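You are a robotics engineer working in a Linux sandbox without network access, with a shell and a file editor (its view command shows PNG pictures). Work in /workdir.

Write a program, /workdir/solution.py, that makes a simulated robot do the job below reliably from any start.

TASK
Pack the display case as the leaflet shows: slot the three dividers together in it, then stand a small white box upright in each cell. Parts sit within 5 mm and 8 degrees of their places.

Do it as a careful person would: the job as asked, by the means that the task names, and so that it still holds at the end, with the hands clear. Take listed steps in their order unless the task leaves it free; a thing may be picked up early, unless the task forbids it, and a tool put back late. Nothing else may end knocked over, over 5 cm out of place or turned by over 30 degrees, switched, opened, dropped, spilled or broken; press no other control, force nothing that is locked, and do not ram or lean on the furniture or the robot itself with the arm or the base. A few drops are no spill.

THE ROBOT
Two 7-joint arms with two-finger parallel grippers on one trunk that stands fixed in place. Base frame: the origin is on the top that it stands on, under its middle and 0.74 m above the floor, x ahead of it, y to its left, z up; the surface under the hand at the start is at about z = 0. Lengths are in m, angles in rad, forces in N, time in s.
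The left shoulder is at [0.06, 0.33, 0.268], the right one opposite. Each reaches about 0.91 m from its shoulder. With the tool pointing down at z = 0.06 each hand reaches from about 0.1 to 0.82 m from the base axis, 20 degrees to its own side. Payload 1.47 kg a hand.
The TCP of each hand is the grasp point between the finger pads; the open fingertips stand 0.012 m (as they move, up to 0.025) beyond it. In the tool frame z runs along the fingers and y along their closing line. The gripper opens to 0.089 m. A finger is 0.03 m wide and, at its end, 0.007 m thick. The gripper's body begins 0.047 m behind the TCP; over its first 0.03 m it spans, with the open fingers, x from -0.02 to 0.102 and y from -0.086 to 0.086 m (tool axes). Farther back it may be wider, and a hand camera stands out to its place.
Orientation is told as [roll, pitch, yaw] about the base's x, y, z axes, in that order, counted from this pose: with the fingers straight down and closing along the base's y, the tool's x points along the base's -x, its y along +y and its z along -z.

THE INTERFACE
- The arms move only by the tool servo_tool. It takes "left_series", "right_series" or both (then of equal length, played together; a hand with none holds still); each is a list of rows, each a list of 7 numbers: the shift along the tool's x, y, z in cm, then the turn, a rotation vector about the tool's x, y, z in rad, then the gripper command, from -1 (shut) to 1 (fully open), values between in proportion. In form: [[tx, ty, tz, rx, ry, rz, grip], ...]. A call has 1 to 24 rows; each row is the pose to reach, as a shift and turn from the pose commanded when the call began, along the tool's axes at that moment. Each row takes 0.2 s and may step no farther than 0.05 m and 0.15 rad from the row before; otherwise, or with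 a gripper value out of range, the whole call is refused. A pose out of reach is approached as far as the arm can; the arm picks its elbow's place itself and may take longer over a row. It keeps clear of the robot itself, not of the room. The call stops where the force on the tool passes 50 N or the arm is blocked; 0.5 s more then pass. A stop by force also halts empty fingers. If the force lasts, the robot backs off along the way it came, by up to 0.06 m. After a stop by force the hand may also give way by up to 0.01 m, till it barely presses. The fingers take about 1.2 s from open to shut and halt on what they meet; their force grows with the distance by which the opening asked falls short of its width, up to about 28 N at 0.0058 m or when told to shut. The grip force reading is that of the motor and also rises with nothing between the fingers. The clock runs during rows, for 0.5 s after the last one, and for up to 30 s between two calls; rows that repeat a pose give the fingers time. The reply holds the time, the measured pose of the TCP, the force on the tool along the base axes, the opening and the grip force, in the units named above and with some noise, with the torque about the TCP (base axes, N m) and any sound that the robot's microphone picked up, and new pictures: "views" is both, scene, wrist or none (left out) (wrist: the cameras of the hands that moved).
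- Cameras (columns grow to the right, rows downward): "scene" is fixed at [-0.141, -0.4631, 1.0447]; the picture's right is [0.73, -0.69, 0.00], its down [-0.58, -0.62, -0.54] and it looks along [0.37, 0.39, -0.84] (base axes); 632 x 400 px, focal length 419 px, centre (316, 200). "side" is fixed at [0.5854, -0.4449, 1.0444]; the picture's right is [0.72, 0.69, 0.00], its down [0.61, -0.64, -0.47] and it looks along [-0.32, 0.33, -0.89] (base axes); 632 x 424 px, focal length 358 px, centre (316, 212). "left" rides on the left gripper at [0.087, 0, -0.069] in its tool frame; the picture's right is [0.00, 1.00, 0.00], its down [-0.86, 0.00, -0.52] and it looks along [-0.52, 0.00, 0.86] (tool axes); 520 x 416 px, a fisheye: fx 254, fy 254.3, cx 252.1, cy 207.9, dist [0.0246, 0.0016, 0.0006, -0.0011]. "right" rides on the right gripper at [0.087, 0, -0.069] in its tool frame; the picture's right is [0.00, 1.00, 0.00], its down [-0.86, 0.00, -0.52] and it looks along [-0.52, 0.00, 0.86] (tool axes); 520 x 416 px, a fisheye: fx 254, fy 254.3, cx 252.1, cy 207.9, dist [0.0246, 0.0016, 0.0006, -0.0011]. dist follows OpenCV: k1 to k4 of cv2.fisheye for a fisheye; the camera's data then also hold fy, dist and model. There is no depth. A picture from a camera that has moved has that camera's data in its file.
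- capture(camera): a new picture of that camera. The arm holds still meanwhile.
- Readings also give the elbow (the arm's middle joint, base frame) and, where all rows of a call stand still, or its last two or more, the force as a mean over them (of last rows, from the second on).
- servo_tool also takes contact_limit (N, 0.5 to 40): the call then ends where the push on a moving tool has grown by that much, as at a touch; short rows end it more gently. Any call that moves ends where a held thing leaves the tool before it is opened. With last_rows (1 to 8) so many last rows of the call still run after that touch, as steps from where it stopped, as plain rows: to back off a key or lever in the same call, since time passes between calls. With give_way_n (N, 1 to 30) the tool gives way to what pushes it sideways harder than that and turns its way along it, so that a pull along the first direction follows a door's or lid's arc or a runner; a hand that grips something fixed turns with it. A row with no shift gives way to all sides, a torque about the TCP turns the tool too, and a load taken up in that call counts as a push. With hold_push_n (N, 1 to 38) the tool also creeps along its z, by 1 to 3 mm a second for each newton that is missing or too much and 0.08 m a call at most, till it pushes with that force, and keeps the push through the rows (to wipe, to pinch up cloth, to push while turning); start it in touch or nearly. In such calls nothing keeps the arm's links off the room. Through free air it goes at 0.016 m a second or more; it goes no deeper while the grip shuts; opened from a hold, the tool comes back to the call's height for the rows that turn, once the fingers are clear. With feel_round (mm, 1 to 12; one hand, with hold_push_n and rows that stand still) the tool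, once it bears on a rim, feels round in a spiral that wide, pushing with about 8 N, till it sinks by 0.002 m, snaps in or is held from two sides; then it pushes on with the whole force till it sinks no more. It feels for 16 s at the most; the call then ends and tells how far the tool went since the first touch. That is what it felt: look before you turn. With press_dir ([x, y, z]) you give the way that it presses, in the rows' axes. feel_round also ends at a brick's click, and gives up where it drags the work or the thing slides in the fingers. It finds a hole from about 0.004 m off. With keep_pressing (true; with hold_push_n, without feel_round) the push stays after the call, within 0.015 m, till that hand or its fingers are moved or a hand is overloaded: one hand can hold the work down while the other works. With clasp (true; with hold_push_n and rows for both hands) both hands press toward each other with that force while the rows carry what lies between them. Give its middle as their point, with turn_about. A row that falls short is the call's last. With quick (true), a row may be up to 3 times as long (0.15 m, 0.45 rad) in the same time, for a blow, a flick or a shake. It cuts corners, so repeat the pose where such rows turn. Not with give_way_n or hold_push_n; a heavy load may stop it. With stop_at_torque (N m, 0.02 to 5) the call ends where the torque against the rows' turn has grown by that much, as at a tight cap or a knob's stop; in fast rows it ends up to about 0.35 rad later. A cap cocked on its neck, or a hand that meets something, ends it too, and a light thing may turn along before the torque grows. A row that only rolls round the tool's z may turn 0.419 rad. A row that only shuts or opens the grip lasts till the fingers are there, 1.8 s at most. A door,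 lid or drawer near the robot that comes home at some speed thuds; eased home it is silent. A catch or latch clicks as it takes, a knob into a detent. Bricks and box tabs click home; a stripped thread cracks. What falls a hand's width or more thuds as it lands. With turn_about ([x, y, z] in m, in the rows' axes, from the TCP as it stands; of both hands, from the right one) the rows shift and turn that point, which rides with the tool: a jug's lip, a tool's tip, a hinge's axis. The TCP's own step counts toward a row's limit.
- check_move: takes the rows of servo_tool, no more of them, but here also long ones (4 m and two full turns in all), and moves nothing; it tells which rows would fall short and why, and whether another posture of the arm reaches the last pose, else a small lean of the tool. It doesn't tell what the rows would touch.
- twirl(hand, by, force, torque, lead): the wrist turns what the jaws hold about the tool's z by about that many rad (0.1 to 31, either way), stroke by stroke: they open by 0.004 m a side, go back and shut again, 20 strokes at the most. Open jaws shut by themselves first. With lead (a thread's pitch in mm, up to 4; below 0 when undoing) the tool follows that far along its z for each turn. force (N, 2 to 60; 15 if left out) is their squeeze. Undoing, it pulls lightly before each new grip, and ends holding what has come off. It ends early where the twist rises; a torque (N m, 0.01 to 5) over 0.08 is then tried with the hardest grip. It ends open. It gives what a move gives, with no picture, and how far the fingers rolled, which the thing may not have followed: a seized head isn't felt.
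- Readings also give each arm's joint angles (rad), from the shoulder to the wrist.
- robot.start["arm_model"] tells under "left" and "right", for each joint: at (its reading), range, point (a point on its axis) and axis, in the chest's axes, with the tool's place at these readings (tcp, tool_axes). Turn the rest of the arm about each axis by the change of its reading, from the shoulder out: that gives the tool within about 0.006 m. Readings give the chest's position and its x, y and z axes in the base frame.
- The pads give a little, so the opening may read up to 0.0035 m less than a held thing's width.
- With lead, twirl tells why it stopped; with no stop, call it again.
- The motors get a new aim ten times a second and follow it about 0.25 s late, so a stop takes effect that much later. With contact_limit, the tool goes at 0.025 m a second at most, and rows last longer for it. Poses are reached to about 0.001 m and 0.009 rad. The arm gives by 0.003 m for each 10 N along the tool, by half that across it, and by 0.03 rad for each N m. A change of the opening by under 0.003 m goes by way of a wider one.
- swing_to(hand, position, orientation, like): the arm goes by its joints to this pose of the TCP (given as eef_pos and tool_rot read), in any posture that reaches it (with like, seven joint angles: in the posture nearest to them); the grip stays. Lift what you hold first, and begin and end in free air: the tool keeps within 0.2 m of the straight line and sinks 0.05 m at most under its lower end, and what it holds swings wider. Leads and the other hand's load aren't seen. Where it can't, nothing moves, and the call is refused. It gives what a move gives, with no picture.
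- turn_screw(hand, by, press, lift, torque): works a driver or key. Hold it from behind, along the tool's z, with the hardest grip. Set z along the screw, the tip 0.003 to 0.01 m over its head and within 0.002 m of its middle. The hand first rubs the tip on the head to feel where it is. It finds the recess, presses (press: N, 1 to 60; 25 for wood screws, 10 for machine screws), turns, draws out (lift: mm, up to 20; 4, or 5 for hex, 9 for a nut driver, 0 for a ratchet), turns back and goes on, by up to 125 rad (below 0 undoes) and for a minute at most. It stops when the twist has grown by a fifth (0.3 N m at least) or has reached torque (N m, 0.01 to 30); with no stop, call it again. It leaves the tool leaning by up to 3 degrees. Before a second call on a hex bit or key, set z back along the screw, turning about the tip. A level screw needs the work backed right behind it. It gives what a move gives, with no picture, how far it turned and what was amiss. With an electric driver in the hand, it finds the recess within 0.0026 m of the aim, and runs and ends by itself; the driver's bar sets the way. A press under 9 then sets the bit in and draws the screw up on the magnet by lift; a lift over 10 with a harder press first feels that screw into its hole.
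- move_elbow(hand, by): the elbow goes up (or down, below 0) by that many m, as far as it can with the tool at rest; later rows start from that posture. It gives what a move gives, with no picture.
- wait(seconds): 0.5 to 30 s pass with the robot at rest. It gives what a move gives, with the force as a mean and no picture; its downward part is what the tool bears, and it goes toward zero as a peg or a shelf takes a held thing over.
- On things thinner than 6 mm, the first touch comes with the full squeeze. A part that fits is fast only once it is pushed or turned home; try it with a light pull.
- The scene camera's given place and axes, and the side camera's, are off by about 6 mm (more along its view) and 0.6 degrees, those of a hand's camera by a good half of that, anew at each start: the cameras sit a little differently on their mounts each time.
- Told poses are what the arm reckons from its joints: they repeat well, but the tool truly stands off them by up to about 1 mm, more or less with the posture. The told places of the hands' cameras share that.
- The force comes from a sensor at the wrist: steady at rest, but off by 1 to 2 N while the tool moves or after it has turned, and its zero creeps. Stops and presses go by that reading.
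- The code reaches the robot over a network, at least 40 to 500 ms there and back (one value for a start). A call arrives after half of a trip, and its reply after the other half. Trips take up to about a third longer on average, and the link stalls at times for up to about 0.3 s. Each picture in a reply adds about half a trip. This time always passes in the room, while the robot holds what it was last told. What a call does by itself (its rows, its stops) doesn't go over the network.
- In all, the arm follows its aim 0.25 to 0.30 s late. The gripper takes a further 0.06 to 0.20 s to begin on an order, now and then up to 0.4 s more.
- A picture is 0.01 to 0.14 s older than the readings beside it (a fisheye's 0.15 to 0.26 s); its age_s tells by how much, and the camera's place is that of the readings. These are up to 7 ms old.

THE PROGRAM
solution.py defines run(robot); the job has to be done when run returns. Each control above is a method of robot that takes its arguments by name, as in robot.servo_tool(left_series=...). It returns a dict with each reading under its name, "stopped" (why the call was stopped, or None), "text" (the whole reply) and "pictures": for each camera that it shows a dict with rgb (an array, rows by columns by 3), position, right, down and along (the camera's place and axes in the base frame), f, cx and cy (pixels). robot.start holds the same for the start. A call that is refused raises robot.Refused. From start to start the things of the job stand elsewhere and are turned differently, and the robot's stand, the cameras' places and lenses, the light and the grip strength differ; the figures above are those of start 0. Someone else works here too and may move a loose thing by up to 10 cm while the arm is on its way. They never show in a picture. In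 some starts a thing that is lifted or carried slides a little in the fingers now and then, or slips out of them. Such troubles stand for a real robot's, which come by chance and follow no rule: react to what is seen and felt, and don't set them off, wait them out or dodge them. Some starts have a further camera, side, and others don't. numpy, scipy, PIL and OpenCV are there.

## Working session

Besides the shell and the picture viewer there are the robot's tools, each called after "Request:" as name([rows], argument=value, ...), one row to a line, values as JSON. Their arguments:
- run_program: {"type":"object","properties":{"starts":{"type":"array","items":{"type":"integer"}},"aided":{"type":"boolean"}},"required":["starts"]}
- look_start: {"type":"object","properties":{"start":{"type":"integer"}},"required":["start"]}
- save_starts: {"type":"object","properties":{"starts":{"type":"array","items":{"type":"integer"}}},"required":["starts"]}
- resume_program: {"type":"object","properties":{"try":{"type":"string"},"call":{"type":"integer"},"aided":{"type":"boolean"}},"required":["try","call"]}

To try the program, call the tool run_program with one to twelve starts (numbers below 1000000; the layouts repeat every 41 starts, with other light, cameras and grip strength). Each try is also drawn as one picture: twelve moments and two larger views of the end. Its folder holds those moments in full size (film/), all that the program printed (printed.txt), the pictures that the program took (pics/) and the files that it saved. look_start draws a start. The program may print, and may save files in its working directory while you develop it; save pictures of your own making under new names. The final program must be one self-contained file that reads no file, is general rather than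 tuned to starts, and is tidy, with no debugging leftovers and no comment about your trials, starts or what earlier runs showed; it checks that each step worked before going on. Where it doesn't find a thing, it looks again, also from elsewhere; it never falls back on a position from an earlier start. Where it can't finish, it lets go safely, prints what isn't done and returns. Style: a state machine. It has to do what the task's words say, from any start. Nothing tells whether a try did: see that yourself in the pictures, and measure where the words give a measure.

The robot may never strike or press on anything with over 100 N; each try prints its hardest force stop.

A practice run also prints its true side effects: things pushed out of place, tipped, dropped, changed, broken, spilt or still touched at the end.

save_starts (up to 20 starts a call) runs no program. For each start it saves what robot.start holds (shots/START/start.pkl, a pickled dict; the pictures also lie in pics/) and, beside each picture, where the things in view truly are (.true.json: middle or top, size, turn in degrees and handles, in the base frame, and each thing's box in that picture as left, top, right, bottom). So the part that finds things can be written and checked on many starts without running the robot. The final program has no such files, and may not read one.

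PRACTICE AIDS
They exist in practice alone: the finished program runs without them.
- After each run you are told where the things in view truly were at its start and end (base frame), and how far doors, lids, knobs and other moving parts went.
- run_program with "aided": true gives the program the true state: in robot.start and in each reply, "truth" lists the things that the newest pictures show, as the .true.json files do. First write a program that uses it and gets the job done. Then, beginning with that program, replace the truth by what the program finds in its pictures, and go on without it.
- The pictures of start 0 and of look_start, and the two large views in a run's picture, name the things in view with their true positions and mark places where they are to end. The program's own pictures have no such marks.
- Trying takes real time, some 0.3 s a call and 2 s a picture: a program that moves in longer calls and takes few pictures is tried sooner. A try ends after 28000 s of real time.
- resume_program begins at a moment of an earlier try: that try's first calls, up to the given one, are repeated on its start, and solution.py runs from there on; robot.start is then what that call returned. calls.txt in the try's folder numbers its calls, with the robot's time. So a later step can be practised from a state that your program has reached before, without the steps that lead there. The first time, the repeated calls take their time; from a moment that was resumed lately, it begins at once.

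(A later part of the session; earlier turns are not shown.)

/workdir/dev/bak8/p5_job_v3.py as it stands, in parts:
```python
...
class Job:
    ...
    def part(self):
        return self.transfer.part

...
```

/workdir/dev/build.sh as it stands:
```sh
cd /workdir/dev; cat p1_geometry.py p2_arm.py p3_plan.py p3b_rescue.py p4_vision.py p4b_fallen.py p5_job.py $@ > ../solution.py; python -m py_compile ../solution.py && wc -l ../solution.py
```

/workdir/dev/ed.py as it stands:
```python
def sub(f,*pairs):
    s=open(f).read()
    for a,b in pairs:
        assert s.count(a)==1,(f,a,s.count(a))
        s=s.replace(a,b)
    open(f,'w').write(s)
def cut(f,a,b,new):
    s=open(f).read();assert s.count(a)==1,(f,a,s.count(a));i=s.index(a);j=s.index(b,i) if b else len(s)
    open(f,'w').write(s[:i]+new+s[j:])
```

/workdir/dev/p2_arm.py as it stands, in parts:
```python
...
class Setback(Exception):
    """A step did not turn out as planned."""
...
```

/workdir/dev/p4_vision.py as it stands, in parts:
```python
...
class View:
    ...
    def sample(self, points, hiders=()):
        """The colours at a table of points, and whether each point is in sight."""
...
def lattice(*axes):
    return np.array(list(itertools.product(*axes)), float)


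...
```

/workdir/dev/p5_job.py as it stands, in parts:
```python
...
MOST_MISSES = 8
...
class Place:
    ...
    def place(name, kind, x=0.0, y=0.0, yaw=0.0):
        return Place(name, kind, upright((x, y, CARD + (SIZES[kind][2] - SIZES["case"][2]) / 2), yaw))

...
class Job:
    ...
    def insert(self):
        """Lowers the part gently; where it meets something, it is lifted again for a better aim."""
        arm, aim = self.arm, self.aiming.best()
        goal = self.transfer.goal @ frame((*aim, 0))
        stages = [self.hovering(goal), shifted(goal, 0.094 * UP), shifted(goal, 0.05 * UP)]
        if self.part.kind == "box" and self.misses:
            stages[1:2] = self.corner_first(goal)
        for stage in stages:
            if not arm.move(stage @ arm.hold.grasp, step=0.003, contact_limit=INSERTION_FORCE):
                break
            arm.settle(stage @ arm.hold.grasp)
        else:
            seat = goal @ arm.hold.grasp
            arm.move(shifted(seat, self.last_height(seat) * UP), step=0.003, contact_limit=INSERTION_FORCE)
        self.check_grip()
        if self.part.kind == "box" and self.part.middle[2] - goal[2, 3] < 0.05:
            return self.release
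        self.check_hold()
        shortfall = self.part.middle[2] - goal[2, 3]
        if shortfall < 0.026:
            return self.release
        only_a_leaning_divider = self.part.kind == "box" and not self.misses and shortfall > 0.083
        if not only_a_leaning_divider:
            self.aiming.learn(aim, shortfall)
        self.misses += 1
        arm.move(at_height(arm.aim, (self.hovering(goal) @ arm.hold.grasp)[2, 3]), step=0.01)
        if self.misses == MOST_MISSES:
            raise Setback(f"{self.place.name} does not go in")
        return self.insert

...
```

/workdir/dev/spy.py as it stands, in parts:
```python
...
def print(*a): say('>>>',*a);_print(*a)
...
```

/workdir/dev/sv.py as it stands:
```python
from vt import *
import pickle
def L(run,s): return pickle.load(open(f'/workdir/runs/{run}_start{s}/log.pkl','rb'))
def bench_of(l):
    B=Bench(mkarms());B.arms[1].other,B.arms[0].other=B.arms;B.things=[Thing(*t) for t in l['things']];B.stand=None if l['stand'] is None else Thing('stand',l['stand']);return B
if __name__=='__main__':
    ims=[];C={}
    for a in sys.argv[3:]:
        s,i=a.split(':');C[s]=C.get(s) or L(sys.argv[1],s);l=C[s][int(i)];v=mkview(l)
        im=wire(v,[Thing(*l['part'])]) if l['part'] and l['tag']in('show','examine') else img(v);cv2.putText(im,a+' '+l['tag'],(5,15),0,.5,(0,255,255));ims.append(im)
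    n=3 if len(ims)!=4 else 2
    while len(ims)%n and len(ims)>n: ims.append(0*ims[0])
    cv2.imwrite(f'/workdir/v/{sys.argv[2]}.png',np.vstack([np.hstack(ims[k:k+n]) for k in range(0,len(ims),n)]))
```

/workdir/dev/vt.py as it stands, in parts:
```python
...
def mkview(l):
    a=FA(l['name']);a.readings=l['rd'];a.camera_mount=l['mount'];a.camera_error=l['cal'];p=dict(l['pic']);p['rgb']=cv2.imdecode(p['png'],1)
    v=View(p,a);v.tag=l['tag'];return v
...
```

View /workdir/v/h130.png

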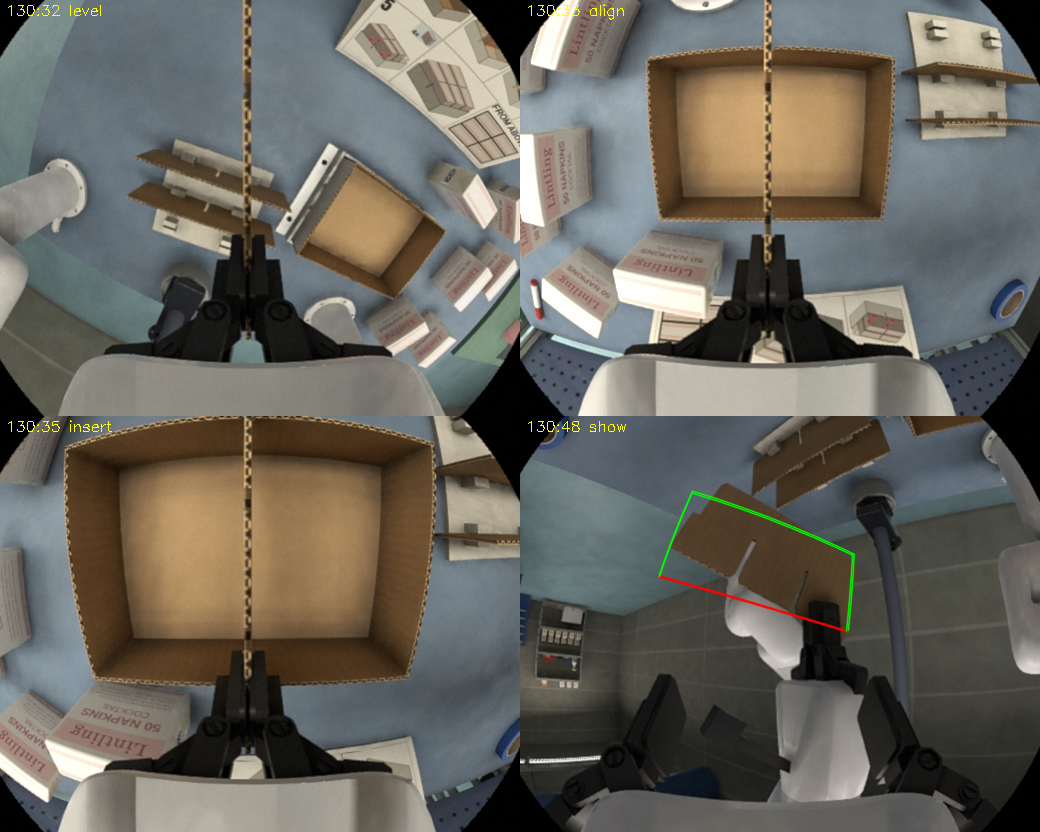

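```bash
cd /workdir/dev; cat > /tmp/e.py <<'EOF'
import sys; sys.path.insert(0,'/workdir/dev')
from ed import *
sub('p5_job.py',
('''        if self.misses == MOST_MISSES:
            raise Setback(f"{self.place.name} does not go in")
''','''        may_hang_askew = self.part.kind != "box" and arm.hold.slide.any()
        if self.misses >= (3 if may_hang_askew else MOST_MISSES):
            raise Setback(f"{self.place.name} does not go in")
'''))
EOF
python /tmp/e.py; sh build.sh spy.py; cat o2.sh; cat > o3.sh <<'EOF'
sh o2.sh "$@" | sed 's/|[0-9]* #/|#/g;s/|check:[^|]*//g;s/choose the \([a-z ]*\) cost[^|]*/\1/g;s/ err None//g'
EOF
sh o3.sh 035 134 126 129; grep -c "   miss" ../runs/035_start*/out.txt | sed 's/.*start//' | tr '\n' ' '
```

```text
2579 ../solution.py
r=$1; shift; for s in $@; do sh o.sh $r $s | awk '/found/{if(!f)print;f=1;next}{f=0;print}' | grep -vE "stop (drag|set_down|tip_up)|-> examine|-> regrasp" | sed 's/err \[.*//' | cut -c1-120 | tr '\n' '|' | sed 's/| */|/g;s/  */ /g'; echo; done
== 134|#16 short divider left|#23 far long divider left|#30 near long divider left|#37 far left box left|stop lift row 3 (left hand): the held thing left the tool; [519.4 -8.5 261. ] F [-0.2, 0.1, -0.3]|found box 1.09 [609. 9. 23.] tilt 89|#48 rescue choose |#48 far left box left|stop lift row 3 (left hand): the held thing left the tool; [ 99.9 -172. 145.9] F [0.0, 0.2, -0.1]|found box 1.04 [ 99. -173. 56.] tilt 1|#58 far left box left|stop lift row 1 (left hand): the held thing left the tool; [138.3 -33.9 148.8] F [-0.5, -1.7, 2.4]|found box 0.84 [137. -31. 58.] tilt 1|#69 far left box left|#75 far right box right|#81 near left box left|#87 near right box right|hold #91 0.94 [ -0.2 -0. -15. -0.3 0.2]|#93 middle left box left|found box 0.85 [609. 9. 24.] tilt 90|#103 rescue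 drag |F 3.0 7.6|found box 0.91 [579. 9. 24.] tilt 90|#107 rescue tip_up ('right', 103, -0.0, 'two')|F -1.5 8.6|#107 tip_up right -> catch|#107 catch left -> lift_out|#107 regrasp cost 0.0 slant 0.70 tilt 1.6 [340. -40.]|found box 0.94 [344. -39. 56.] tilt 90|#111 rescue seize right first 0 cost 0.6 slant 0.7 at [-54.5 0. 17.7] suits False|#111 seize right -> lift_out|#111 regrasp cost 0.0 slant 0.87 tilt 0.0 [340. -40.]|found box 1.01 [339. -40. 57.] tilt 0|#115 middle right box right|#123 inspect right -> finish|>>> The case is packed.|#123 finish right -> None|real s 1628 cpu 171|
== 126|#15 short divider right|hold #19 0.95 [-0.1 0.1 -5.2 0. 0. ]|#22 far long divider right|#29 near long divider right|#36 far left box right|#42 far right box right|#48 near left box left|#54 near right box right|#60 middle left box right|stop lift row 3 (right hand): the held thing left the tool; [ 177.7 -676.5 261.2] F [-0.3, 0.1, -0.1]|found box 0.92 [ 177. -676. 58.] tilt 1|#71 middle left box right|#77 middle right box right|#85 inspect right -> finish|>>> The case is packed.|#85 finish right -> None|real s 1006 cpu 85|
== 129|#17 short divider left|#17 short divider left|#17 short divider left|#17 short divider left|#17 short divider left|hold #22 0.61 [0. 0. 0. 0. 0.]|hold #23 0.66 [0. 0. 0. 0. 0.]|hold #24 0.70 [0. 0. 0. 0. 0.]|#24 far long divider left|#31 near long divider left|#38 far left box right|miss [0. 0.] 77.0|#45 press misses 1|#45 far right box right|#51 near left box right|#57 near right box right|#63 middle left box right|#69 middle right box right|hold #73 0.43 [0. 0. 0. 0. 0.]|hold #74 0.23 [0. 0. 0. 0. 0.]|>>> Setback: the box has slid in the fingers|#74 regrasp cost 0.0 slant 0.41 tilt 0.0 [ 340. -320.]|found box 0.86 [ 354. -318. 57.] tilt 1|#78 middle right box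 right|#86 inspect right -> finish|>>> The case is packed.|#86 finish right -> None|real s 1049 cpu 92|
124/out.txt:0 125/out.txt:0 126/out.txt:0 127/out.txt:0 128/out.txt:0 129/out.txt:1 130/out.txt:8 131/out.txt:0 132/out.txt:0 133/out.txt:0 134/out.txt:0 135/out.txt:0 
```

```bash
cd /workdir/dev; python sv.py 035 h129 129:71 129:72 129:73 129:74; grep -n "SLIDE_LIMITS =" -A1 p*.py
```

```text
p4_vision.py:428:SLIDE_LIMITS = (-0.009, -0.0015, -0.024, -0.25, -0.02), (0.009, 0.0015, 0.012, 0.25, 0.02)
p4_vision.py-429-
```

View /workdir/v/h129.png

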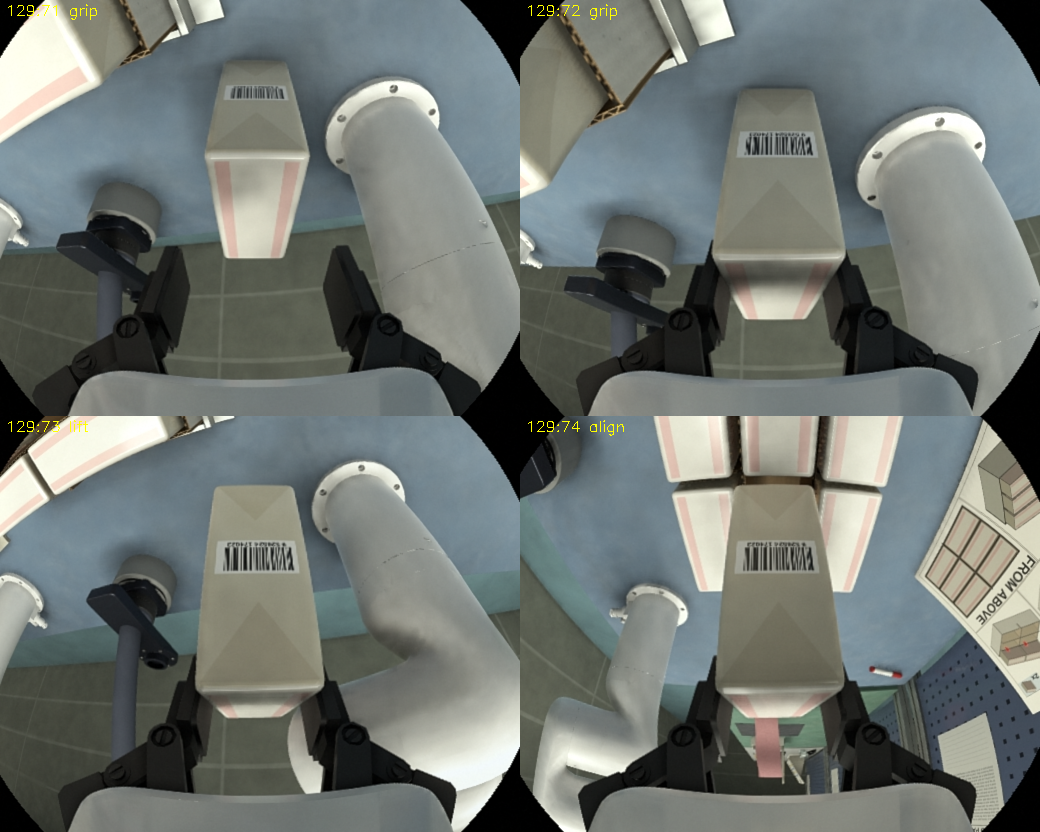

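Request:
run_program(starts=[136,137,138,139,140,141,142,143,144,145,146,147])

```text
start 136: the program ran to its end; ended at 791 s after 526 calls; force stops 0; side effects: none; picture: runs/036_start136/film.png
truly, at the start (base frame, m): short divider middle [0.178, 0.255, 0.052], turned -98.0 degrees; long divider middle [0.24, 0.247, 0.052], turned -98.0 degrees; long divider middle [0.301, 0.238, 0.052], turned -98.0 degrees; small white box middle [0.092, -0.148, 0.058], turned -55.0 degrees; small white box middle [0.116, -0.524, 0.058], turned 153.0 degrees; small white box middle [0.409, -0.377, 0.058], turned 84.0 degrees; small white box middle [0.211, -0.412, 0.058], turned 16.0 degrees; small white box middle [0.281, -0.288, 0.058], turned -170.0 degrees; small white box middle [0.394, -0.563, 0.058], turned 40.0 degrees; leaflet middle [0.534, -0.063, 0.133], turned -89.0 degrees; display case middle [0.285, -0.05, 0.04], turned -90.0 degrees
truly, at the end (base frame, m): short divider middle [0.286, -0.049, 0.047], turned 0.0 degrees; long divider middle [0.258, -0.049, 0.047], turned -90.0 degrees; long divider middle [0.315, -0.05, 0.047], turned -90.0 degrees; small white box middle [0.344, 0.011, 0.061], turned -90.0 degrees; small white box middle [0.285, 0.011, 0.061], turned -90.0 degrees; small white box middle [0.343, -0.111, 0.061], turned -90.0 degrees; small white box middle [0.286, -0.111, 0.061], turned 90.0 degrees; small white box middle [0.229, -0.11, 0.061], turned -90.0 degrees; small white box middle [0.229, 0.011, 0.061], turned -90.0 degrees
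The case is packed.

start 137: the program ran to its end; ended at 920 s after 542 calls; force stops 0; side effects: none; picture: runs/036_start137/film.png
truly, at the start (base frame, m): short divider middle [0.197, 0.463, 0.052], turned -117.0 degrees; long divider middle [0.252, 0.435, 0.052], turned -117.0 degrees; long divider middle [0.307, 0.406, 0.052], turned -117.0 degrees; small white box middle [0.11, -0.121, 0.058], turned 77.0 degrees; small white box middle [0.255, -0.374, 0.058], turned -99.0 degrees; small white box middle [0.3, -0.161, 0.058], turned 45.0 degrees; small white box middle [0.349, -0.309, 0.058], turned 75.0 degrees; small white box middle [0.441, -0.103, 0.058], turned -94.0 degrees; small white box middle [0.449, -0.308, 0.058], turned 96.0 degrees; leaflet middle [0.616, 0.156, 0.133], turned -86.0 degrees; display case middle [0.285, 0.1, 0.04], turned -90.0 degrees; divider stand middle [0.252, 0.435, 0.015], turned -117.0 degrees; marker pen middle [0.62, -0.47, 0.009], turned -25.0 degrees
truly, at the end (base frame, m): short divider middle [0.286, 0.1, 0.047], turned 180.0 degrees; long divider middle [0.257, 0.1, 0.047], turned 90.0 degrees; long divider middle [0.314, 0.1, 0.047], turned 90.0 degrees; small white box middle [0.229, 0.04, 0.061], turned 90.0 degrees; small white box middle [0.285, 0.04, 0.061], turned 90.0 degrees; small white box middle [0.228, 0.161, 0.061], turned 90.0 degrees; small white box middle [0.285, 0.161, 0.061], turned -90.0 degrees; small white box middle [0.342, 0.039, 0.061], turned -90.0 degrees; small white box middle [0.342, 0.161, 0.061], turned -90.0 degrees
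Setback: the long divider is not in the fingers, which stand 0 mm apart
The case is packed.

start 138: the program ran to its end; ended at 727 s after 483 calls; force stops 0; side effects: none; picture: runs/036_start138/film.png
truly, at the start (base frame, m): short divider middle [0.281, 0.119, 0.052], turned -112.0 degrees; long divider middle [0.338, 0.096, 0.052], turned -112.0 degrees; long divider middle [0.395, 0.072, 0.052], turned -112.0 degrees; small white box middle [0.457, -0.463, 0.058], turned 178.0 degrees; small white box middle [0.065, -0.48, 0.058], turned -49.0 degrees; small white box middle [0.233, -0.455, 0.058], turned -12.0 degrees; small white box middle [0.328, -0.676, 0.058], turned -75.0 degrees; small white box middle [0.436, -0.554, 0.058], turned 16.0 degrees; small white box middle [0.112, -0.694, 0.058], turned -141.0 degrees; leaflet middle [0.592, -0.191, 0.133], turned -90.0 degrees; divider stand middle [0.338, 0.096, 0.015], turned -112.0 degrees; display case middle [0.285, -0.25, 0.04], turned -90.0 degrees; masking tape middle [0.62, 0.32, 0.013], turned -90.0 degrees
truly, at the end (base frame, m): short divider middle [0.285, -0.249, 0.047], turned 0.0 degrees; long divider middle [0.313, -0.249, 0.047], turned -90.0 degrees; long divider middle [0.257, -0.25, 0.047], turned -90.0 degrees; small white box middle [0.342, -0.31, 0.061], turned -90.0 degrees; small white box middle [0.227, -0.312, 0.061], turned 90.0 degrees; small white box middle [0.286, -0.311, 0.061], turned -90.0 degrees; small white box middle [0.284, -0.188, 0.061], turned 91.0 degrees; small white box middle [0.342, -0.187, 0.061], turned 90.0 degrees; small white box middle [0.227, -0.188, 0.061], turned 90.0 degrees
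The case is packed.

start 139: the program ran to its end; ended at 756 s after 498 calls; force stops 0; side effects: none; picture: runs/036_start139/film.png
truly, at the start (base frame, m): short divider middle [0.245, 0.557, 0.052], turned -86.0 degrees; long divider middle [0.307, 0.561, 0.052], turned -86.0 degrees; long divider middle [0.369, 0.564, 0.052], turned -86.0 degrees; small white box middle [0.15, -0.134, 0.058], turned -94.0 degrees; small white box middle [0.283, -0.187, 0.058], turned -119.0 degrees; small white box middle [0.45, 0.292, 0.058], turned -104.0 degrees; small white box middle [0.297, -0.034, 0.058], turned -174.0 degrees; small white box middle [0.423, -0.109, 0.058], turned -92.0 degrees; small white box middle [0.525, -0.101, 0.058], turned -103.0 degrees; divider stand middle [0.307, 0.561, 0.015], turned -86.0 degrees; display case middle [0.285, 0.25, 0.04], turned -90.0 degrees; leaflet middle [0.633, 0.224, 0.133], turned -90.0 degrees
truly, at the end (base frame, m): short divider middle [0.287, 0.25, 0.047], turned -180.0 degrees; long divider middle [0.315, 0.25, 0.047], turned -90.0 degrees; long divider middle [0.258, 0.251, 0.047], turned 90.0 degrees; small white box middle [0.343, 0.312, 0.061], turned -90.0 degrees; small white box middle [0.287, 0.19, 0.061], turned -91.0 degrees; small white box middle [0.285, 0.312, 0.061], turned 90.0 degrees; small white box middle [0.228, 0.19, 0.061], turned -89.0 degrees; small white box middle [0.229, 0.312, 0.061], turned -90.0 degrees; small white box middle [0.343, 0.19, 0.061], turned -90.0 degrees
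The case is packed.

start 140: the program ran to its end; ended at 869 s after 506 calls; force stops 0; side effects: none; picture: runs/036_start140/film.png
truly, at the start (base frame, m): short divider middle [0.195, 0.565, 0.052], turned -68.0 degrees; long divider middle [0.252, 0.588, 0.052], turned -68.0 degrees; long divider middle [0.31, 0.611, 0.052], turned -68.0 degrees; small white box middle [0.134, -0.034, 0.058], turned -128.0 degrees; small white box middle [0.152, -0.206, 0.058], turned 104.0 degrees; small white box middle [0.255, -0.004, 0.058], turned -81.0 degrees; small white box middle [0.28, -0.171, 0.058], turned -61.0 degrees; small white box middle [0.419, -0.145, 0.058], turned 22.0 degrees; small white box middle [0.416, -0.289, 0.058], turned 15.0 degrees; leaflet middle [0.55, 0.183, 0.133], turned -99.0 degrees; divider stand middle [0.252, 0.588, 0.015], turned -68.0 degrees; display case middle [0.285, 0.25, 0.04], turned -90.0 degrees
truly, at the end (base frame, m): short divider middle [0.285, 0.25, 0.047], turned -180.0 degrees; long divider middle [0.314, 0.25, 0.047], turned -90.0 degrees; long divider middle [0.256, 0.25, 0.047], turned 90.0 degrees; small white box middle [0.342, 0.31, 0.061], turned -90.0 degrees; small white box middle [0.228, 0.312, 0.061], turned -91.0 degrees; small white box middle [0.229, 0.19, 0.061], turned -90.0 degrees; small white box middle [0.286, 0.31, 0.061], turned 90.0 degrees; small white box middle [0.342, 0.19, 0.061], turned 90.0 degrees; small white box middle [0.285, 0.189, 0.061], turned 90.0 degrees
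The case is packed.

start 141: the program ran to its end; ended at 784 s after 494 calls; force stops 0; side effects: none; picture: runs/036_start141/film.png
truly, at the start (base frame, m): short divider middle [0.155, 0.122, 0.052], turned -127.0 degrees; long divider middle [0.205, 0.085, 0.052], turned -127.0 degrees; long divider middle [0.254, 0.048, 0.052], turned -127.0 degrees; small white box middle [0.07, -0.553, 0.058], turned -54.0 degrees; small white box middle [0.305, -0.639, 0.058], turned -97.0 degrees; small white box middle [0.31, -0.482, 0.058], turned -39.0 degrees; small white box middle [0.445, -0.626, 0.058], turned -6.0 degrees; small white box middle [0.454, -0.495, 0.058], turned -59.0 degrees; small white box middle [0.431, -0.722, 0.058], turned -172.0 degrees; leaflet middle [0.613, -0.119, 0.133], turned -96.0 degrees; divider stand middle [0.205, 0.085, 0.015], turned -127.0 degrees; display case middle [0.285, -0.25, 0.04], turned -90.0 degrees
truly, at the end (base frame, m): short divider middle [0.285, -0.25, 0.047], turned 180.0 degrees; long divider middle [0.314, -0.25, 0.047], turned -90.0 degrees; long divider middle [0.256, -0.25, 0.047], turned -90.0 degrees; small white box middle [0.285, -0.309, 0.061], turned -90.0 degrees; small white box middle [0.285, -0.188, 0.061], turned 90.0 degrees; small white box middle [0.228, -0.189, 0.061], turned 90.0 degrees; small white box middle [0.342, -0.311, 0.061], turned -90.0 degrees; small white box middle [0.342, -0.188, 0.061], turned 90.0 degrees; small white box middle [0.228, -0.31, 0.061], turned 90.0 degrees
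The case is packed.

start 142: the program ran to its end; ended at 1005 s after 512 calls; force stops 0; side effects: none; picture: runs/036_start142/film.png
truly, at the start (base frame, m): short divider middle [0.178, 0.518, 0.052], turned -68.0 degrees; long divider middle [0.235, 0.542, 0.052], turned -68.0 degrees; long divider middle [0.293, 0.565, 0.052], turned -68.0 degrees; small white box middle [0.106, 0.131, 0.058], turned 15.0 degrees; small white box middle [0.092, -0.087, 0.058], turned -93.0 degrees; small white box middle [0.265, -0.058, 0.058], turned 106.0 degrees; small white box middle [0.365, -0.218, 0.058], turned -64.0 degrees; small white box middle [0.526, 0.051, 0.058], turned -79.0 degrees; small white box middle [0.525, -0.176, 0.058], turned -62.0 degrees; leaflet middle [0.566, 0.385, 0.133], turned -77.0 degrees; display case middle [0.285, 0.25, 0.04], turned -90.0 degrees; divider stand middle [0.235, 0.542, 0.015], turned -68.0 degrees
truly, at the end (base frame, m): short divider middle [0.286, 0.25, 0.047], turned -180.0 degrees; long divider middle [0.314, 0.25, 0.047], turned -90.0 degrees; long divider middle [0.257, 0.25, 0.047], turned 90.0 degrees; small white box middle [0.341, 0.19, 0.061], turned -90.0 degrees; small white box middle [0.343, 0.312, 0.061], turned -90.0 degrees; small white box middle [0.284, 0.311, 0.061], turned 90.0 degrees; small white box middle [0.285, 0.19, 0.061], turned 90.0 degrees; small white box middle [0.228, 0.311, 0.061], turned -90.0 degrees; small white box middle [0.229, 0.19, 0.061], turned 90.0 degrees
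The case is packed.

start 143: the program ran to its end; ended at 1107 s after 606 calls; force stops 0; side effects: none; picture: runs/036_start143/film.png
truly, at the start (base frame, m): short divider middle [0.182, 0.538, 0.052], turned -76.0 degrees; long divider middle [0.242, 0.553, 0.052], turned -76.0 degrees; long divider middle [0.303, 0.568, 0.052], turned -76.0 degrees; small white box middle [0.177, 0.038, 0.058], turned -145.0 degrees; small white box middle [0.107, -0.133, 0.058], turned 56.0 degrees; small white box middle [0.338, -0.004, 0.058], turned -95.0 degrees; small white box middle [0.306, -0.195, 0.058], turned -119.0 degrees; small white box middle [0.49, -0.012, 0.058], turned -16.0 degrees; small white box middle [0.437, -0.212, 0.058], turned 68.0 degrees; leaflet middle [0.555, 0.302, 0.133], turned -81.0 degrees; display case middle [0.285, 0.25, 0.04], turned -90.0 degrees; divider stand middle [0.242, 0.553, 0.015], turned -76.0 degrees
truly, at the end (base frame, m): short divider middle [0.287, 0.251, 0.047], turned 180.0 degrees; long divider middle [0.315, 0.251, 0.047], turned 90.0 degrees; long divider middle [0.258, 0.251, 0.047], turned 90.0 degrees; small white box middle [0.343, 0.189, 0.061], turned -90.0 degrees; small white box middle [0.228, 0.312, 0.061], turned 90.0 degrees; small white box middle [0.227, 0.189, 0.061], turned -90.0 degrees; small white box middle [0.284, 0.312, 0.061], turned -90.0 degrees; small white box middle [0.343, 0.312, 0.061], turned -90.0 degrees; small white box middle [0.285, 0.189, 0.061], turned 91.0 degrees
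Setback: the top of the far long divider is -7 mm off its height
The case is packed.

start 144: the program ran to its end; ended at 809 s after 493 calls; force stops 0; side effects: none; picture: runs/036_start144/film.png
truly, at the start (base frame, m): short divider middle [0.318, 0.604, 0.052], turned -101.0 degrees; long divider middle [0.379, 0.592, 0.052], turned -101.0 degrees; long divider middle [0.44, 0.58, 0.052], turned -101.0 degrees; small white box middle [0.079, 0.119, 0.058], turned -5.0 degrees; small white box middle [0.114, -0.145, 0.058], turned -44.0 degrees; small white box middle [0.253, -0.024, 0.058], turned 161.0 degrees; small white box middle [0.385, -0.009, 0.058], turned 64.0 degrees; small white box middle [0.45, 0.277, 0.058], turned -84.0 degrees; small white box middle [0.436, -0.18, 0.058], turned -68.0 degrees; display case middle [0.285, 0.25, 0.04], turned -90.0 degrees; leaflet middle [0.607, 0.284, 0.133], turned -92.0 degrees; divider stand middle [0.379, 0.592, 0.015], turned -101.0 degrees
truly, at the end (base frame, m): short divider middle [0.285, 0.251, 0.047], turned 180.0 degrees; long divider middle [0.313, 0.251, 0.047], turned -90.0 degrees; long divider middle [0.256, 0.251, 0.047], turned 90.0 degrees; small white box middle [0.343, 0.189, 0.061], turned 90.0 degrees; small white box middle [0.343, 0.312, 0.061], turned -90.0 degrees; small white box middle [0.285, 0.189, 0.061], turned -90.0 degrees; small white box middle [0.284, 0.312, 0.061], turned 90.0 degrees; small white box middle [0.228, 0.312, 0.061], turned -90.0 degrees; small white box middle [0.228, 0.189, 0.061], turned 90.0 degrees
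The case is packed.

start 145: the program ran to its end; ended at 1662 s after 917 calls; force stops 0; side effects: case bench marker was pushed out of place; picture: runs/036_start145/film.png
truly, at the start (base frame, m): short divider middle [0.229, 0.377, 0.052], turned -63.0 degrees; long divider middle [0.285, 0.405, 0.052], turned -63.0 degrees; long divider middle [0.34, 0.434, 0.052], turned -63.0 degrees; small white box middle [0.354, -0.014, 0.058], turned 86.0 degrees; small white box middle [0.206, -0.301, 0.058], turned -50.0 degrees; small white box middle [0.275, -0.154, 0.058], turned 40.0 degrees; small white box middle [0.471, -0.335, 0.058], turned -146.0 degrees; small white box middle [0.449, -0.189, 0.058], turned -74.0 degrees; small white box middle [0.043, -0.158, 0.058], turned -170.0 degrees; leaflet middle [0.532, 0.116, 0.133], turned -89.0 degrees; display case middle [0.185, 0.1, 0.04], turned -90.0 degrees; divider stand middle [0.285, 0.405, 0.015], turned -63.0 degrees
truly, at the end (base frame, m): short divider middle [0.185, 0.1, 0.047], turned 0.0 degrees; long divider middle [0.156, 0.1, 0.047], turned -90.0 degrees; long divider middle [0.213, 0.1, 0.047], turned -90.0 degrees; small white box middle [0.185, 0.039, 0.061], turned -89.0 degrees; small white box middle [0.129, 0.038, 0.061], turned 90.0 degrees; small white box middle [0.242, 0.039, 0.061], turned 90.0 degrees; small white box middle [0.185, 0.161, 0.061], turned -90.0 degrees; small white box middle [0.128, 0.162, 0.061], turned 90.0 degrees; small white box middle [0.242, 0.161, 0.061], turned -90.0 degrees
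Setback: the box is not in the fingers, which stand 0 mm apart
Setback: the box is not in the fingers, which stand 0 mm apart
Setback: the box is not in the fingers, which stand 0 mm apart
Setback: the box is not in the fingers, which stand 0 mm apart
The case is packed.

start 146: the program ran to its end; ended at 785 s after 496 calls; force stops 0; side effects: none; picture: runs/036_start146/film.png
truly, at the start (base frame, m): short divider middle [0.16, 0.588, 0.052], turned -115.0 degrees; long divider middle [0.217, 0.563, 0.052], turned -115.0 degrees; long divider middle [0.273, 0.537, 0.052], turned -115.0 degrees; small white box middle [0.116, 0.041, 0.058], turned -76.0 degrees; small white box middle [0.2, -0.174, 0.058], turned 161.0 degrees; small white box middle [0.447, 0.191, 0.058], turned -105.0 degrees; small white box middle [0.328, -0.185, 0.058], turned -86.0 degrees; small white box middle [0.314, -0.022, 0.058], turned -68.0 degrees; small white box middle [0.544, -0.029, 0.058], turned 79.0 degrees; leaflet middle [0.604, 0.302, 0.133], turned -90.0 degrees; display case middle [0.285, 0.25, 0.04], turned -90.0 degrees; divider stand middle [0.217, 0.563, 0.015], turned -115.0 degrees
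truly, at the end (base frame, m): short divider middle [0.286, 0.251, 0.047], turned -180.0 degrees; long divider middle [0.314, 0.251, 0.047], turned -90.0 degrees; long divider middle [0.258, 0.251, 0.047], turned 90.0 degrees; small white box middle [0.286, 0.19, 0.061], turned -90.0 degrees; small white box middle [0.227, 0.311, 0.061], turned 90.0 degrees; small white box middle [0.342, 0.311, 0.061], turned -90.0 degrees; small white box middle [0.229, 0.189, 0.061], turned 90.0 degrees; small white box middle [0.285, 0.311, 0.061], turned -90.0 degrees; small white box middle [0.342, 0.19, 0.061], turned 90.0 degrees
The case is packed.

start 147: the program ran to its end; ended at 778 s after 491 calls; force stops 0; side effects: none; picture: runs/036_start147/film.png
truly, at the start (base frame, m): short divider middle [0.258, 0.35, 0.052], turned -116.0 degrees; long divider middle [0.314, 0.323, 0.052], turned -116.0 degrees; long divider middle [0.37, 0.296, 0.052], turned -116.0 degrees; small white box middle [0.103, -0.209, 0.058], turned 13.0 degrees; small white box middle [0.214, -0.485, 0.058], turned 57.0 degrees; small white box middle [0.3, -0.249, 0.058], turned 156.0 degrees; small white box middle [0.351, -0.425, 0.058], turned -90.0 degrees; small white box middle [0.438, -0.251, 0.058], turned -125.0 degrees; small white box middle [0.514, -0.408, 0.058], turned 35.0 degrees; leaflet middle [0.611, 0.038, 0.133], turned -91.0 degrees; display case middle [0.285, 0.0, 0.04], turned -90.0 degrees; marker pen middle [0.62, -0.57, 0.009], turned -25.0 degrees
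truly, at the end (base frame, m): short divider middle [0.286, 0.001, 0.047], turned -180.0 degrees; long divider middle [0.315, 0.001, 0.047], turned 90.0 degrees; long divider middle [0.257, 0.001, 0.047], turned -90.0 degrees; small white box middle [0.286, -0.06, 0.061], turned 90.0 degrees; small white box middle [0.286, 0.06, 0.061], turned -90.0 degrees; small white box middle [0.229, -0.06, 0.061], turned -90.0 degrees; small white box middle [0.229, 0.061, 0.061], turned 90.0 degrees; small white box middle [0.343, 0.062, 0.061], turned -90.0 degrees; small white box middle [0.343, -0.06, 0.061], turned 90.0 degrees
The case is packed.
```

```bash
cd /workdir/dev; sh o3.sh 036 145 143 137; grep -c "   miss" ../runs/036_start*/out.txt | sed 's/.*start//' | tr '\n' ' '; grep -h "real s" ../runs/036_start*/out.txt | tr '\n' ' '
```

```text
== 145|#17 short divider left|hold #22 0.93 [-0.4 -0.1 -4.6 0.4 0.1]|#24 far long divider left|#31 near long divider left|#38 far left box left|#44 far right box right|stop lift row 3 (right hand): the held thing left the tool; [ 448.1 -189.1 146.6] F [0.0, 0.2, 0.0]|found box 1.06 [ 451. -187. 58.] tilt 1|#54 far right box right|stop lift row 3 (right hand): the held thing left the tool; [ 470.4 -335. 261.4] F [-0.1, -0.1, -0.1]|HEARD thud|found box 1.26 [ 544. -418. 32.] tilt 89|#65 rescue choose |#65 far right box right|stop bring row 4 (right hand): the held thing left the tool; [242.6 39. 260.1] F [-0.1, 0.2, 0.2]|HEARD thud|found box 1.06 [377. -5. 24.] tilt 89|#76 rescue choose |#76 far right box right|#82 near left box right|#88 near right box right|found box 1.20 [ 543. -418. 34.] tilt 90|#98 rescue drag |F 3.7 8.4|found box 1.04 [ 446. -238. 26.] tilt 90|#102 rescue tip_up ('left', -55, -0.0, 'two')|F -2.2 8.9|#102 tip_up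 left -> catch|#102 catch right -> lift_out|#102 regrasp cost 0.0 slant 0.00 tilt 0.0 [ 340. -200.]|found box 1.02 [ 341. -200. 57.] tilt 0|#106 middle left box right|found box 1.09 [378. -5. 25.] tilt 90|#116 rescue tip_up ('right', 91, -0.01, 'two')|F -3.2 9.0|#116 tip_up right -> catch|#116 catch left -> lift_out|#116 regrasp cost 0.0 slant 0.00 tilt 1.6 [ 340. -200.]|stop bring row 9 (left hand): the held thing left the tool; [ 339.3 -199.7 253. ] F [0.0, -0.1, 0.9]|HEARD thud|found box 1.27 [ 413. -261. 25.] tilt 91|#123 rescue tip_up ('right', 132, 0.0, 'two')|F -2.1 6.6|#123 tip_up right -> catch|#123 catch left -> lift_out|#123 regrasp cost 0.0 slant 0.87 tilt 0.0 [ 380. -200.]|found box 1.00 [ 380. -200. 57.] tilt 0|#127 middle right box right|#135 inspect right -> finish|>>> The case is packed.|#135 finish right -> None|real s 1916 cpu 228|
== 143|#16 short divider left|#23 far long divider left|miss [0. 0.] 37.5|>>> Setback: the top of the far long divider is -7 mm off its height|found long divider 0.40 [312. 250. 47.] tilt 179|#38 rescue seize left first 0 cost 2.1 slant 0.0 at [-30. 0. -38.5] suits False|#38 seize left -> lift_out|#38 regrasp left -> show|found long divider 0.53 [330. 30. 297.] tilt 2|corrected [ 1.4 -0. 78.7] [-180. 0. 3.1]|#40 show left -> level|#44 near long divider left|hold #51 0.92 [ 0.2 0.1 -1.7 0.4 -0. ]|#51 far left box left|#57 far right box right|#63 near left box left|#69 near right box right|#75 middle left box left|hold #80 0.88 [-0.4 -0. -4. -0.1 0. ]|#81 middle right box right|#89 inspect right -> finish|>>> The case is packed.|#89 finish right -> None|real s 1330 cpu 95|
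== 137|#17 short divider left|#24 far long divider left|stop recover row 1 (left hand): the held thing left the tool; [-185.4 -706.9 420.1] F [-0.3, 0.1, 0.4]|found long divider 0.66 [309. 410. 53.] tilt 0|#34 far long divider left|#41 near long divider left|hold #46 0.84 [ 2. 0. -2.1 0.8 0. ]|#48 far left box right|#54 far right box right|#60 near left box right|hold #65 0.88 [ 0.5 0. -4.3 0.3 0.2]|#66 near right box left|#72 middle left box right|#78 middle right box right|hold #84 0.74 [0. 0. 0. 0. 0.]|#86 inspect right -> finish|>>> The case is packed.|#86 finish right -> None|real s 1226 cpu 107|
136/out.txt:1 137/out.txt:0 138/out.txt:0 139/out.txt:0 140/out.txt:0 141/out.txt:0 142/out.txt:0 143/out.txt:1 144/out.txt:0 145/out.txt:0 146/out.txt:0 147/out.txt:0 real s 1103 cpu 78 real s 1226 cpu 107 real s 1026 cpu 62 real s 1025 cpu 66 real s 1100 cpu 74 real s 996 cpu 65 real s 1152 cpu 61 real s 1330 cpu 95 real s 1012 cpu 59 real s 1916 cpu 228 real s 1016 cpu 70 real s 1003 cpu 74 
```

View /workdir/runs/036_start145/film.png

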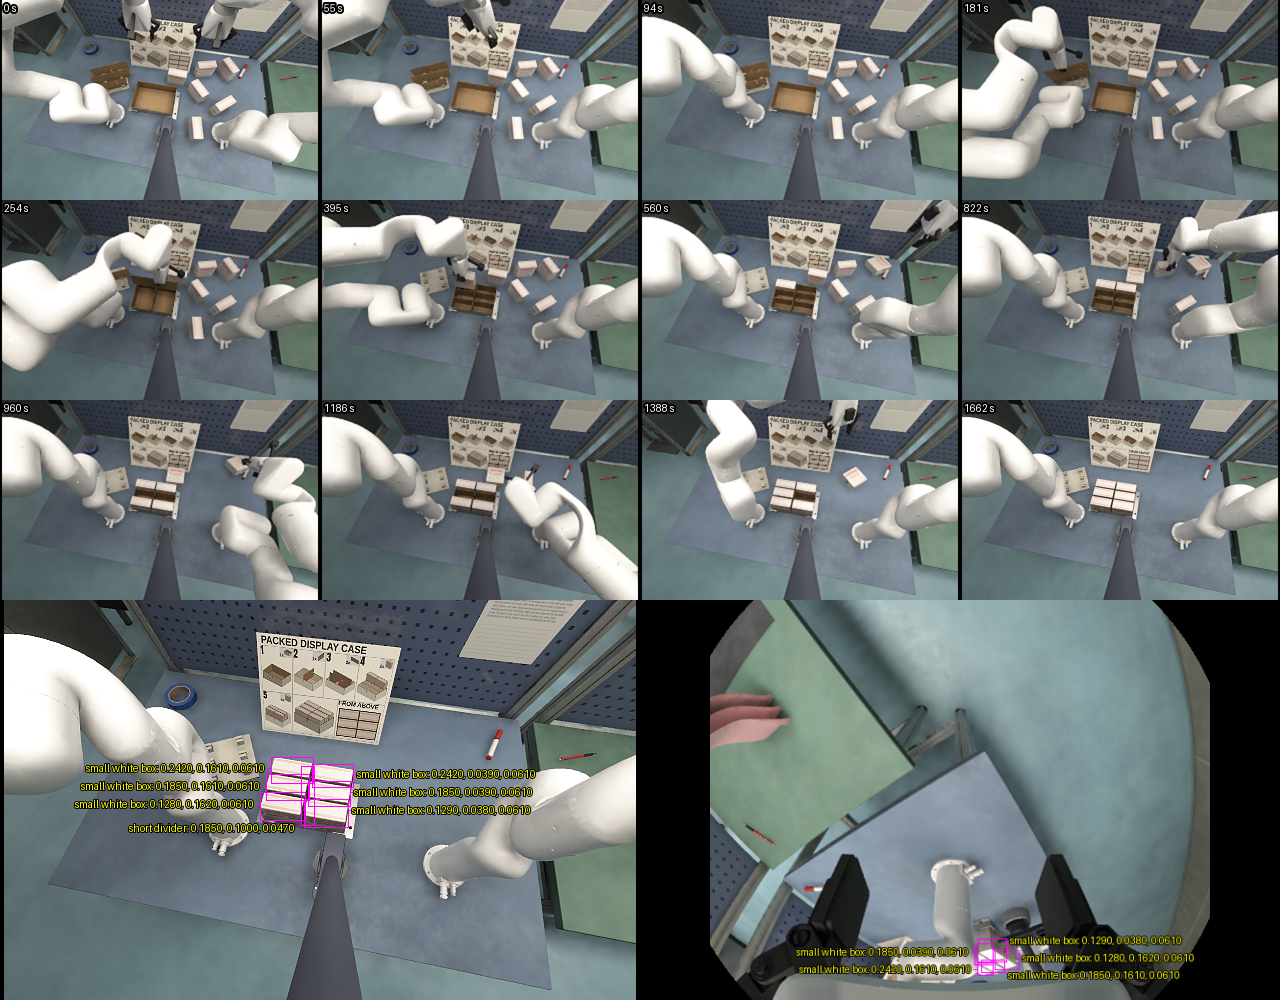

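```bash
cd /workdir/dev; python sv.py 036 h145 145:55 145:62 145:63 145:64 145:99 145:100; grep -E "#(9[0-9]|10[0-2]) |stop drag|  F" ../runs/036_start145/out.txt | cut -c1-150 | head -20
```

```text
   944 #94 press misses 0
975 #98 examine right -> judge
975 #98 rescue drag 
   stop drag row 9 (right hand): the force on the tool changed [ 546.7 -416.1   84.7] F [-0.1, -0.2, 0.3]
   F 3.7 8.4
1033 #98 drag right -> examine
1058 #102 examine right -> judge
1058 #102 rescue tip_up ('left', -55, -0.0, 'two')
   F -2.2 8.9
1103 #102 tip_up left -> catch
1128 #102 catch right -> lift_out
1146 #102 lift_out right -> regrasp
1146 #102 regrasp cost 0.0 slant 0.00 tilt 0.0 [ 340. -200.]
1164 #102 set_down right -> examine
   F -3.2 9.0
   F -2.1 6.6
```

View /workdir/v/h145.png

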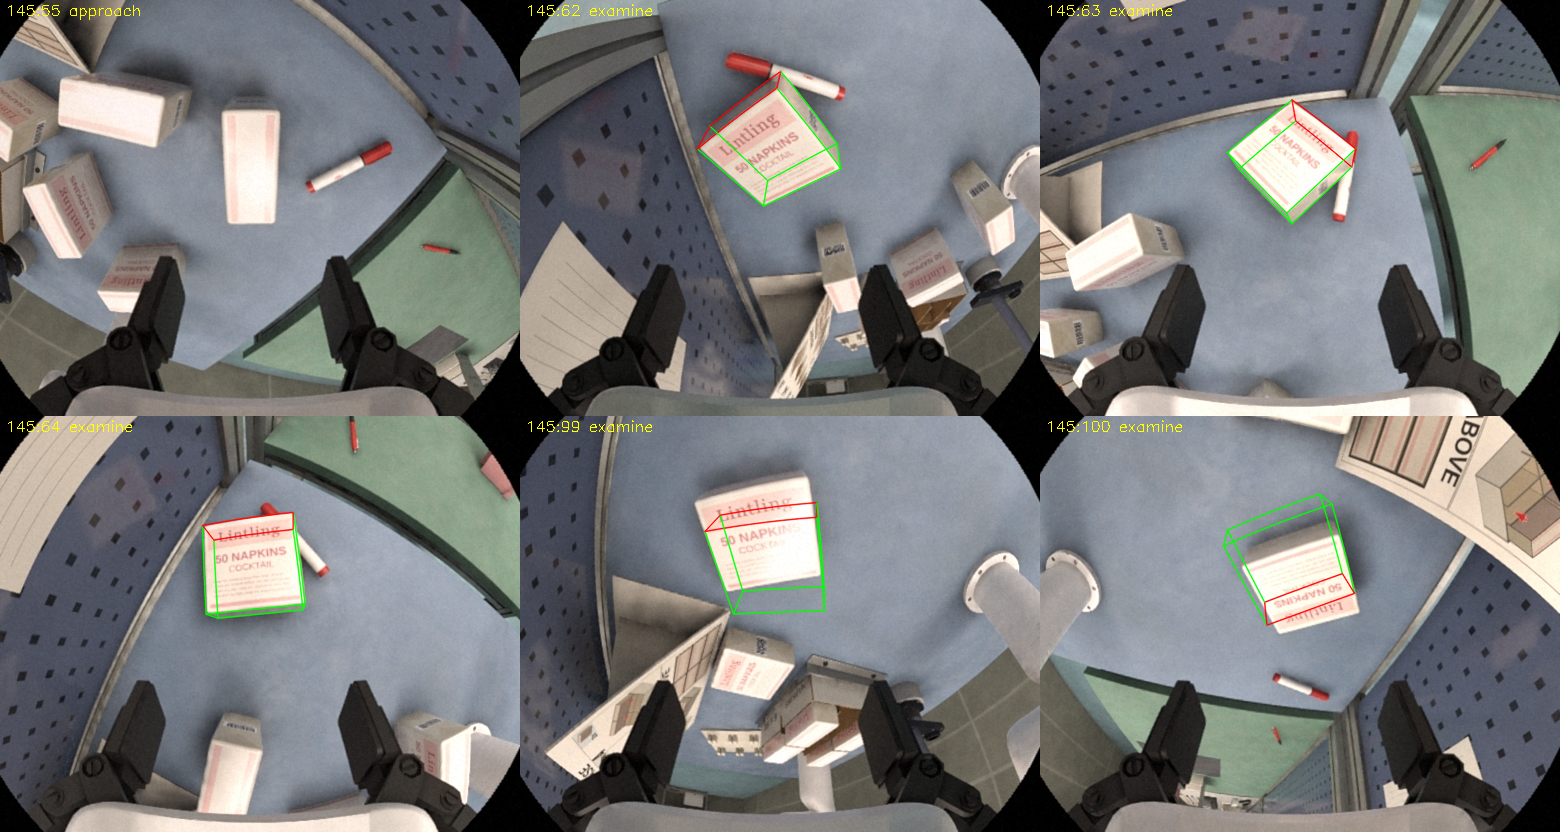

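```bash
cd /workdir/dev; cat > /tmp/p.py <<'EOF'
import sys;sys.path.insert(0,'/workdir/dev')
from sv import *
Lg=L('036','145')
G=lattice(np.arange(.35,.64,.002),np.arange(-.6,-.3,.002),[.009])
for i in (55,62,100):
    v=mkview(Lg[i]);c,seen=v.sample(G);red=seen&(c[:,0]>2*c[:,1])&(c[:,0]>2*c[:,2])
    lab,n=ndimage.label(red.reshape(len(np.arange(.35,.64,.002)),-1))
    print(i,[((lab.ravel()==k).sum(),(G[lab.ravel()==k].mean(0)*1e3).round()[:2]) for k in range(1,n+1) if (lab==k).sum()>10])
EOF
OMP_NUM_THREADS=1 python /tmp/p.py; sed -n 2,18p ../runs/036_start143/out.txt | cut -c1-150
```

```text
133 #16 calibrate_cameras [ 3.   1.5 -3.8 -3.8  0.8 -6.7  1.2] [-0.9 -3.5  6.6 -4.   1.9 -1.1  0. ] [285.4 250.2  40. ] -89.94
133 #16 find_parts [] [('ca', 285, 250), ('le', 527, 294), ('sh', 182, 536), ('lo', 242, 551), ('lo', 302, 566), ('bo', 489, -12), ('bo', 176, 37), ('
133 #16 choose the short divider left cost 0.1 lean 0.0 off 0 [181.8 536.1] 
   stop insert row 19 (left hand): the force on the tool changed [285.3 249.5  85.8] F [-0.5, 0.5, 1.3]
   242 #23 press misses 0
242 #23 choose the far long divider left cost 0.0 lean 0.0 off -30 [242. 551.] 
   stop insert row 7 (left hand): the force on the tool changed  [314.3 279.1 122.8] F [-0.1, -0.5, -0.1]
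   miss [0. 0.] 37.5
   stop insert row 19 (left hand): the force on the tool changed [311.7 279.4  85.5] F [-0.2, -0.5, 0.8]
>>> Setback: the top of the far long divider is -7 mm off its height
337 #31 recover left -> search
362 #34 search left -> find_fallen
   found long divider 0.40 [312. 250.  47.] tilt 179 err None
   found long divider 0.44 [312. 252.  48.] tilt 1 err None
   found long divider 0.41 [312. 249.  46.] tilt 180 err None
399 #38 examine left -> judge
399 #38 rescue seize left first 0 cost 2.1 slant 0.0 at [-30.    0.  -38.5] suits FalseTraceback (most recent call last):
  File "/tmp/p.py", line 6, in <module>
    v=mkview(Lg[i]);c,seen=v.sample(G);red=seen&(c[:,0]>2*c[:,1])&(c[:,0]>2*c[:,2])
                           ~~~~~~~~^^^
  File "<string>", line 1021, in sample
cv2.error: OpenCV(4.12.0) /io/opencv/modules/imgproc/src/imgwarp.cpp:1821: error: (-215:Assertion failed) ((map1.type() == CV_32FC2 || map1.type() == CV_16SC2) && map2.empty()) || (map1.type() == CV_32FC1 && map2.type() == CV_32FC1) in function 'remap'
```

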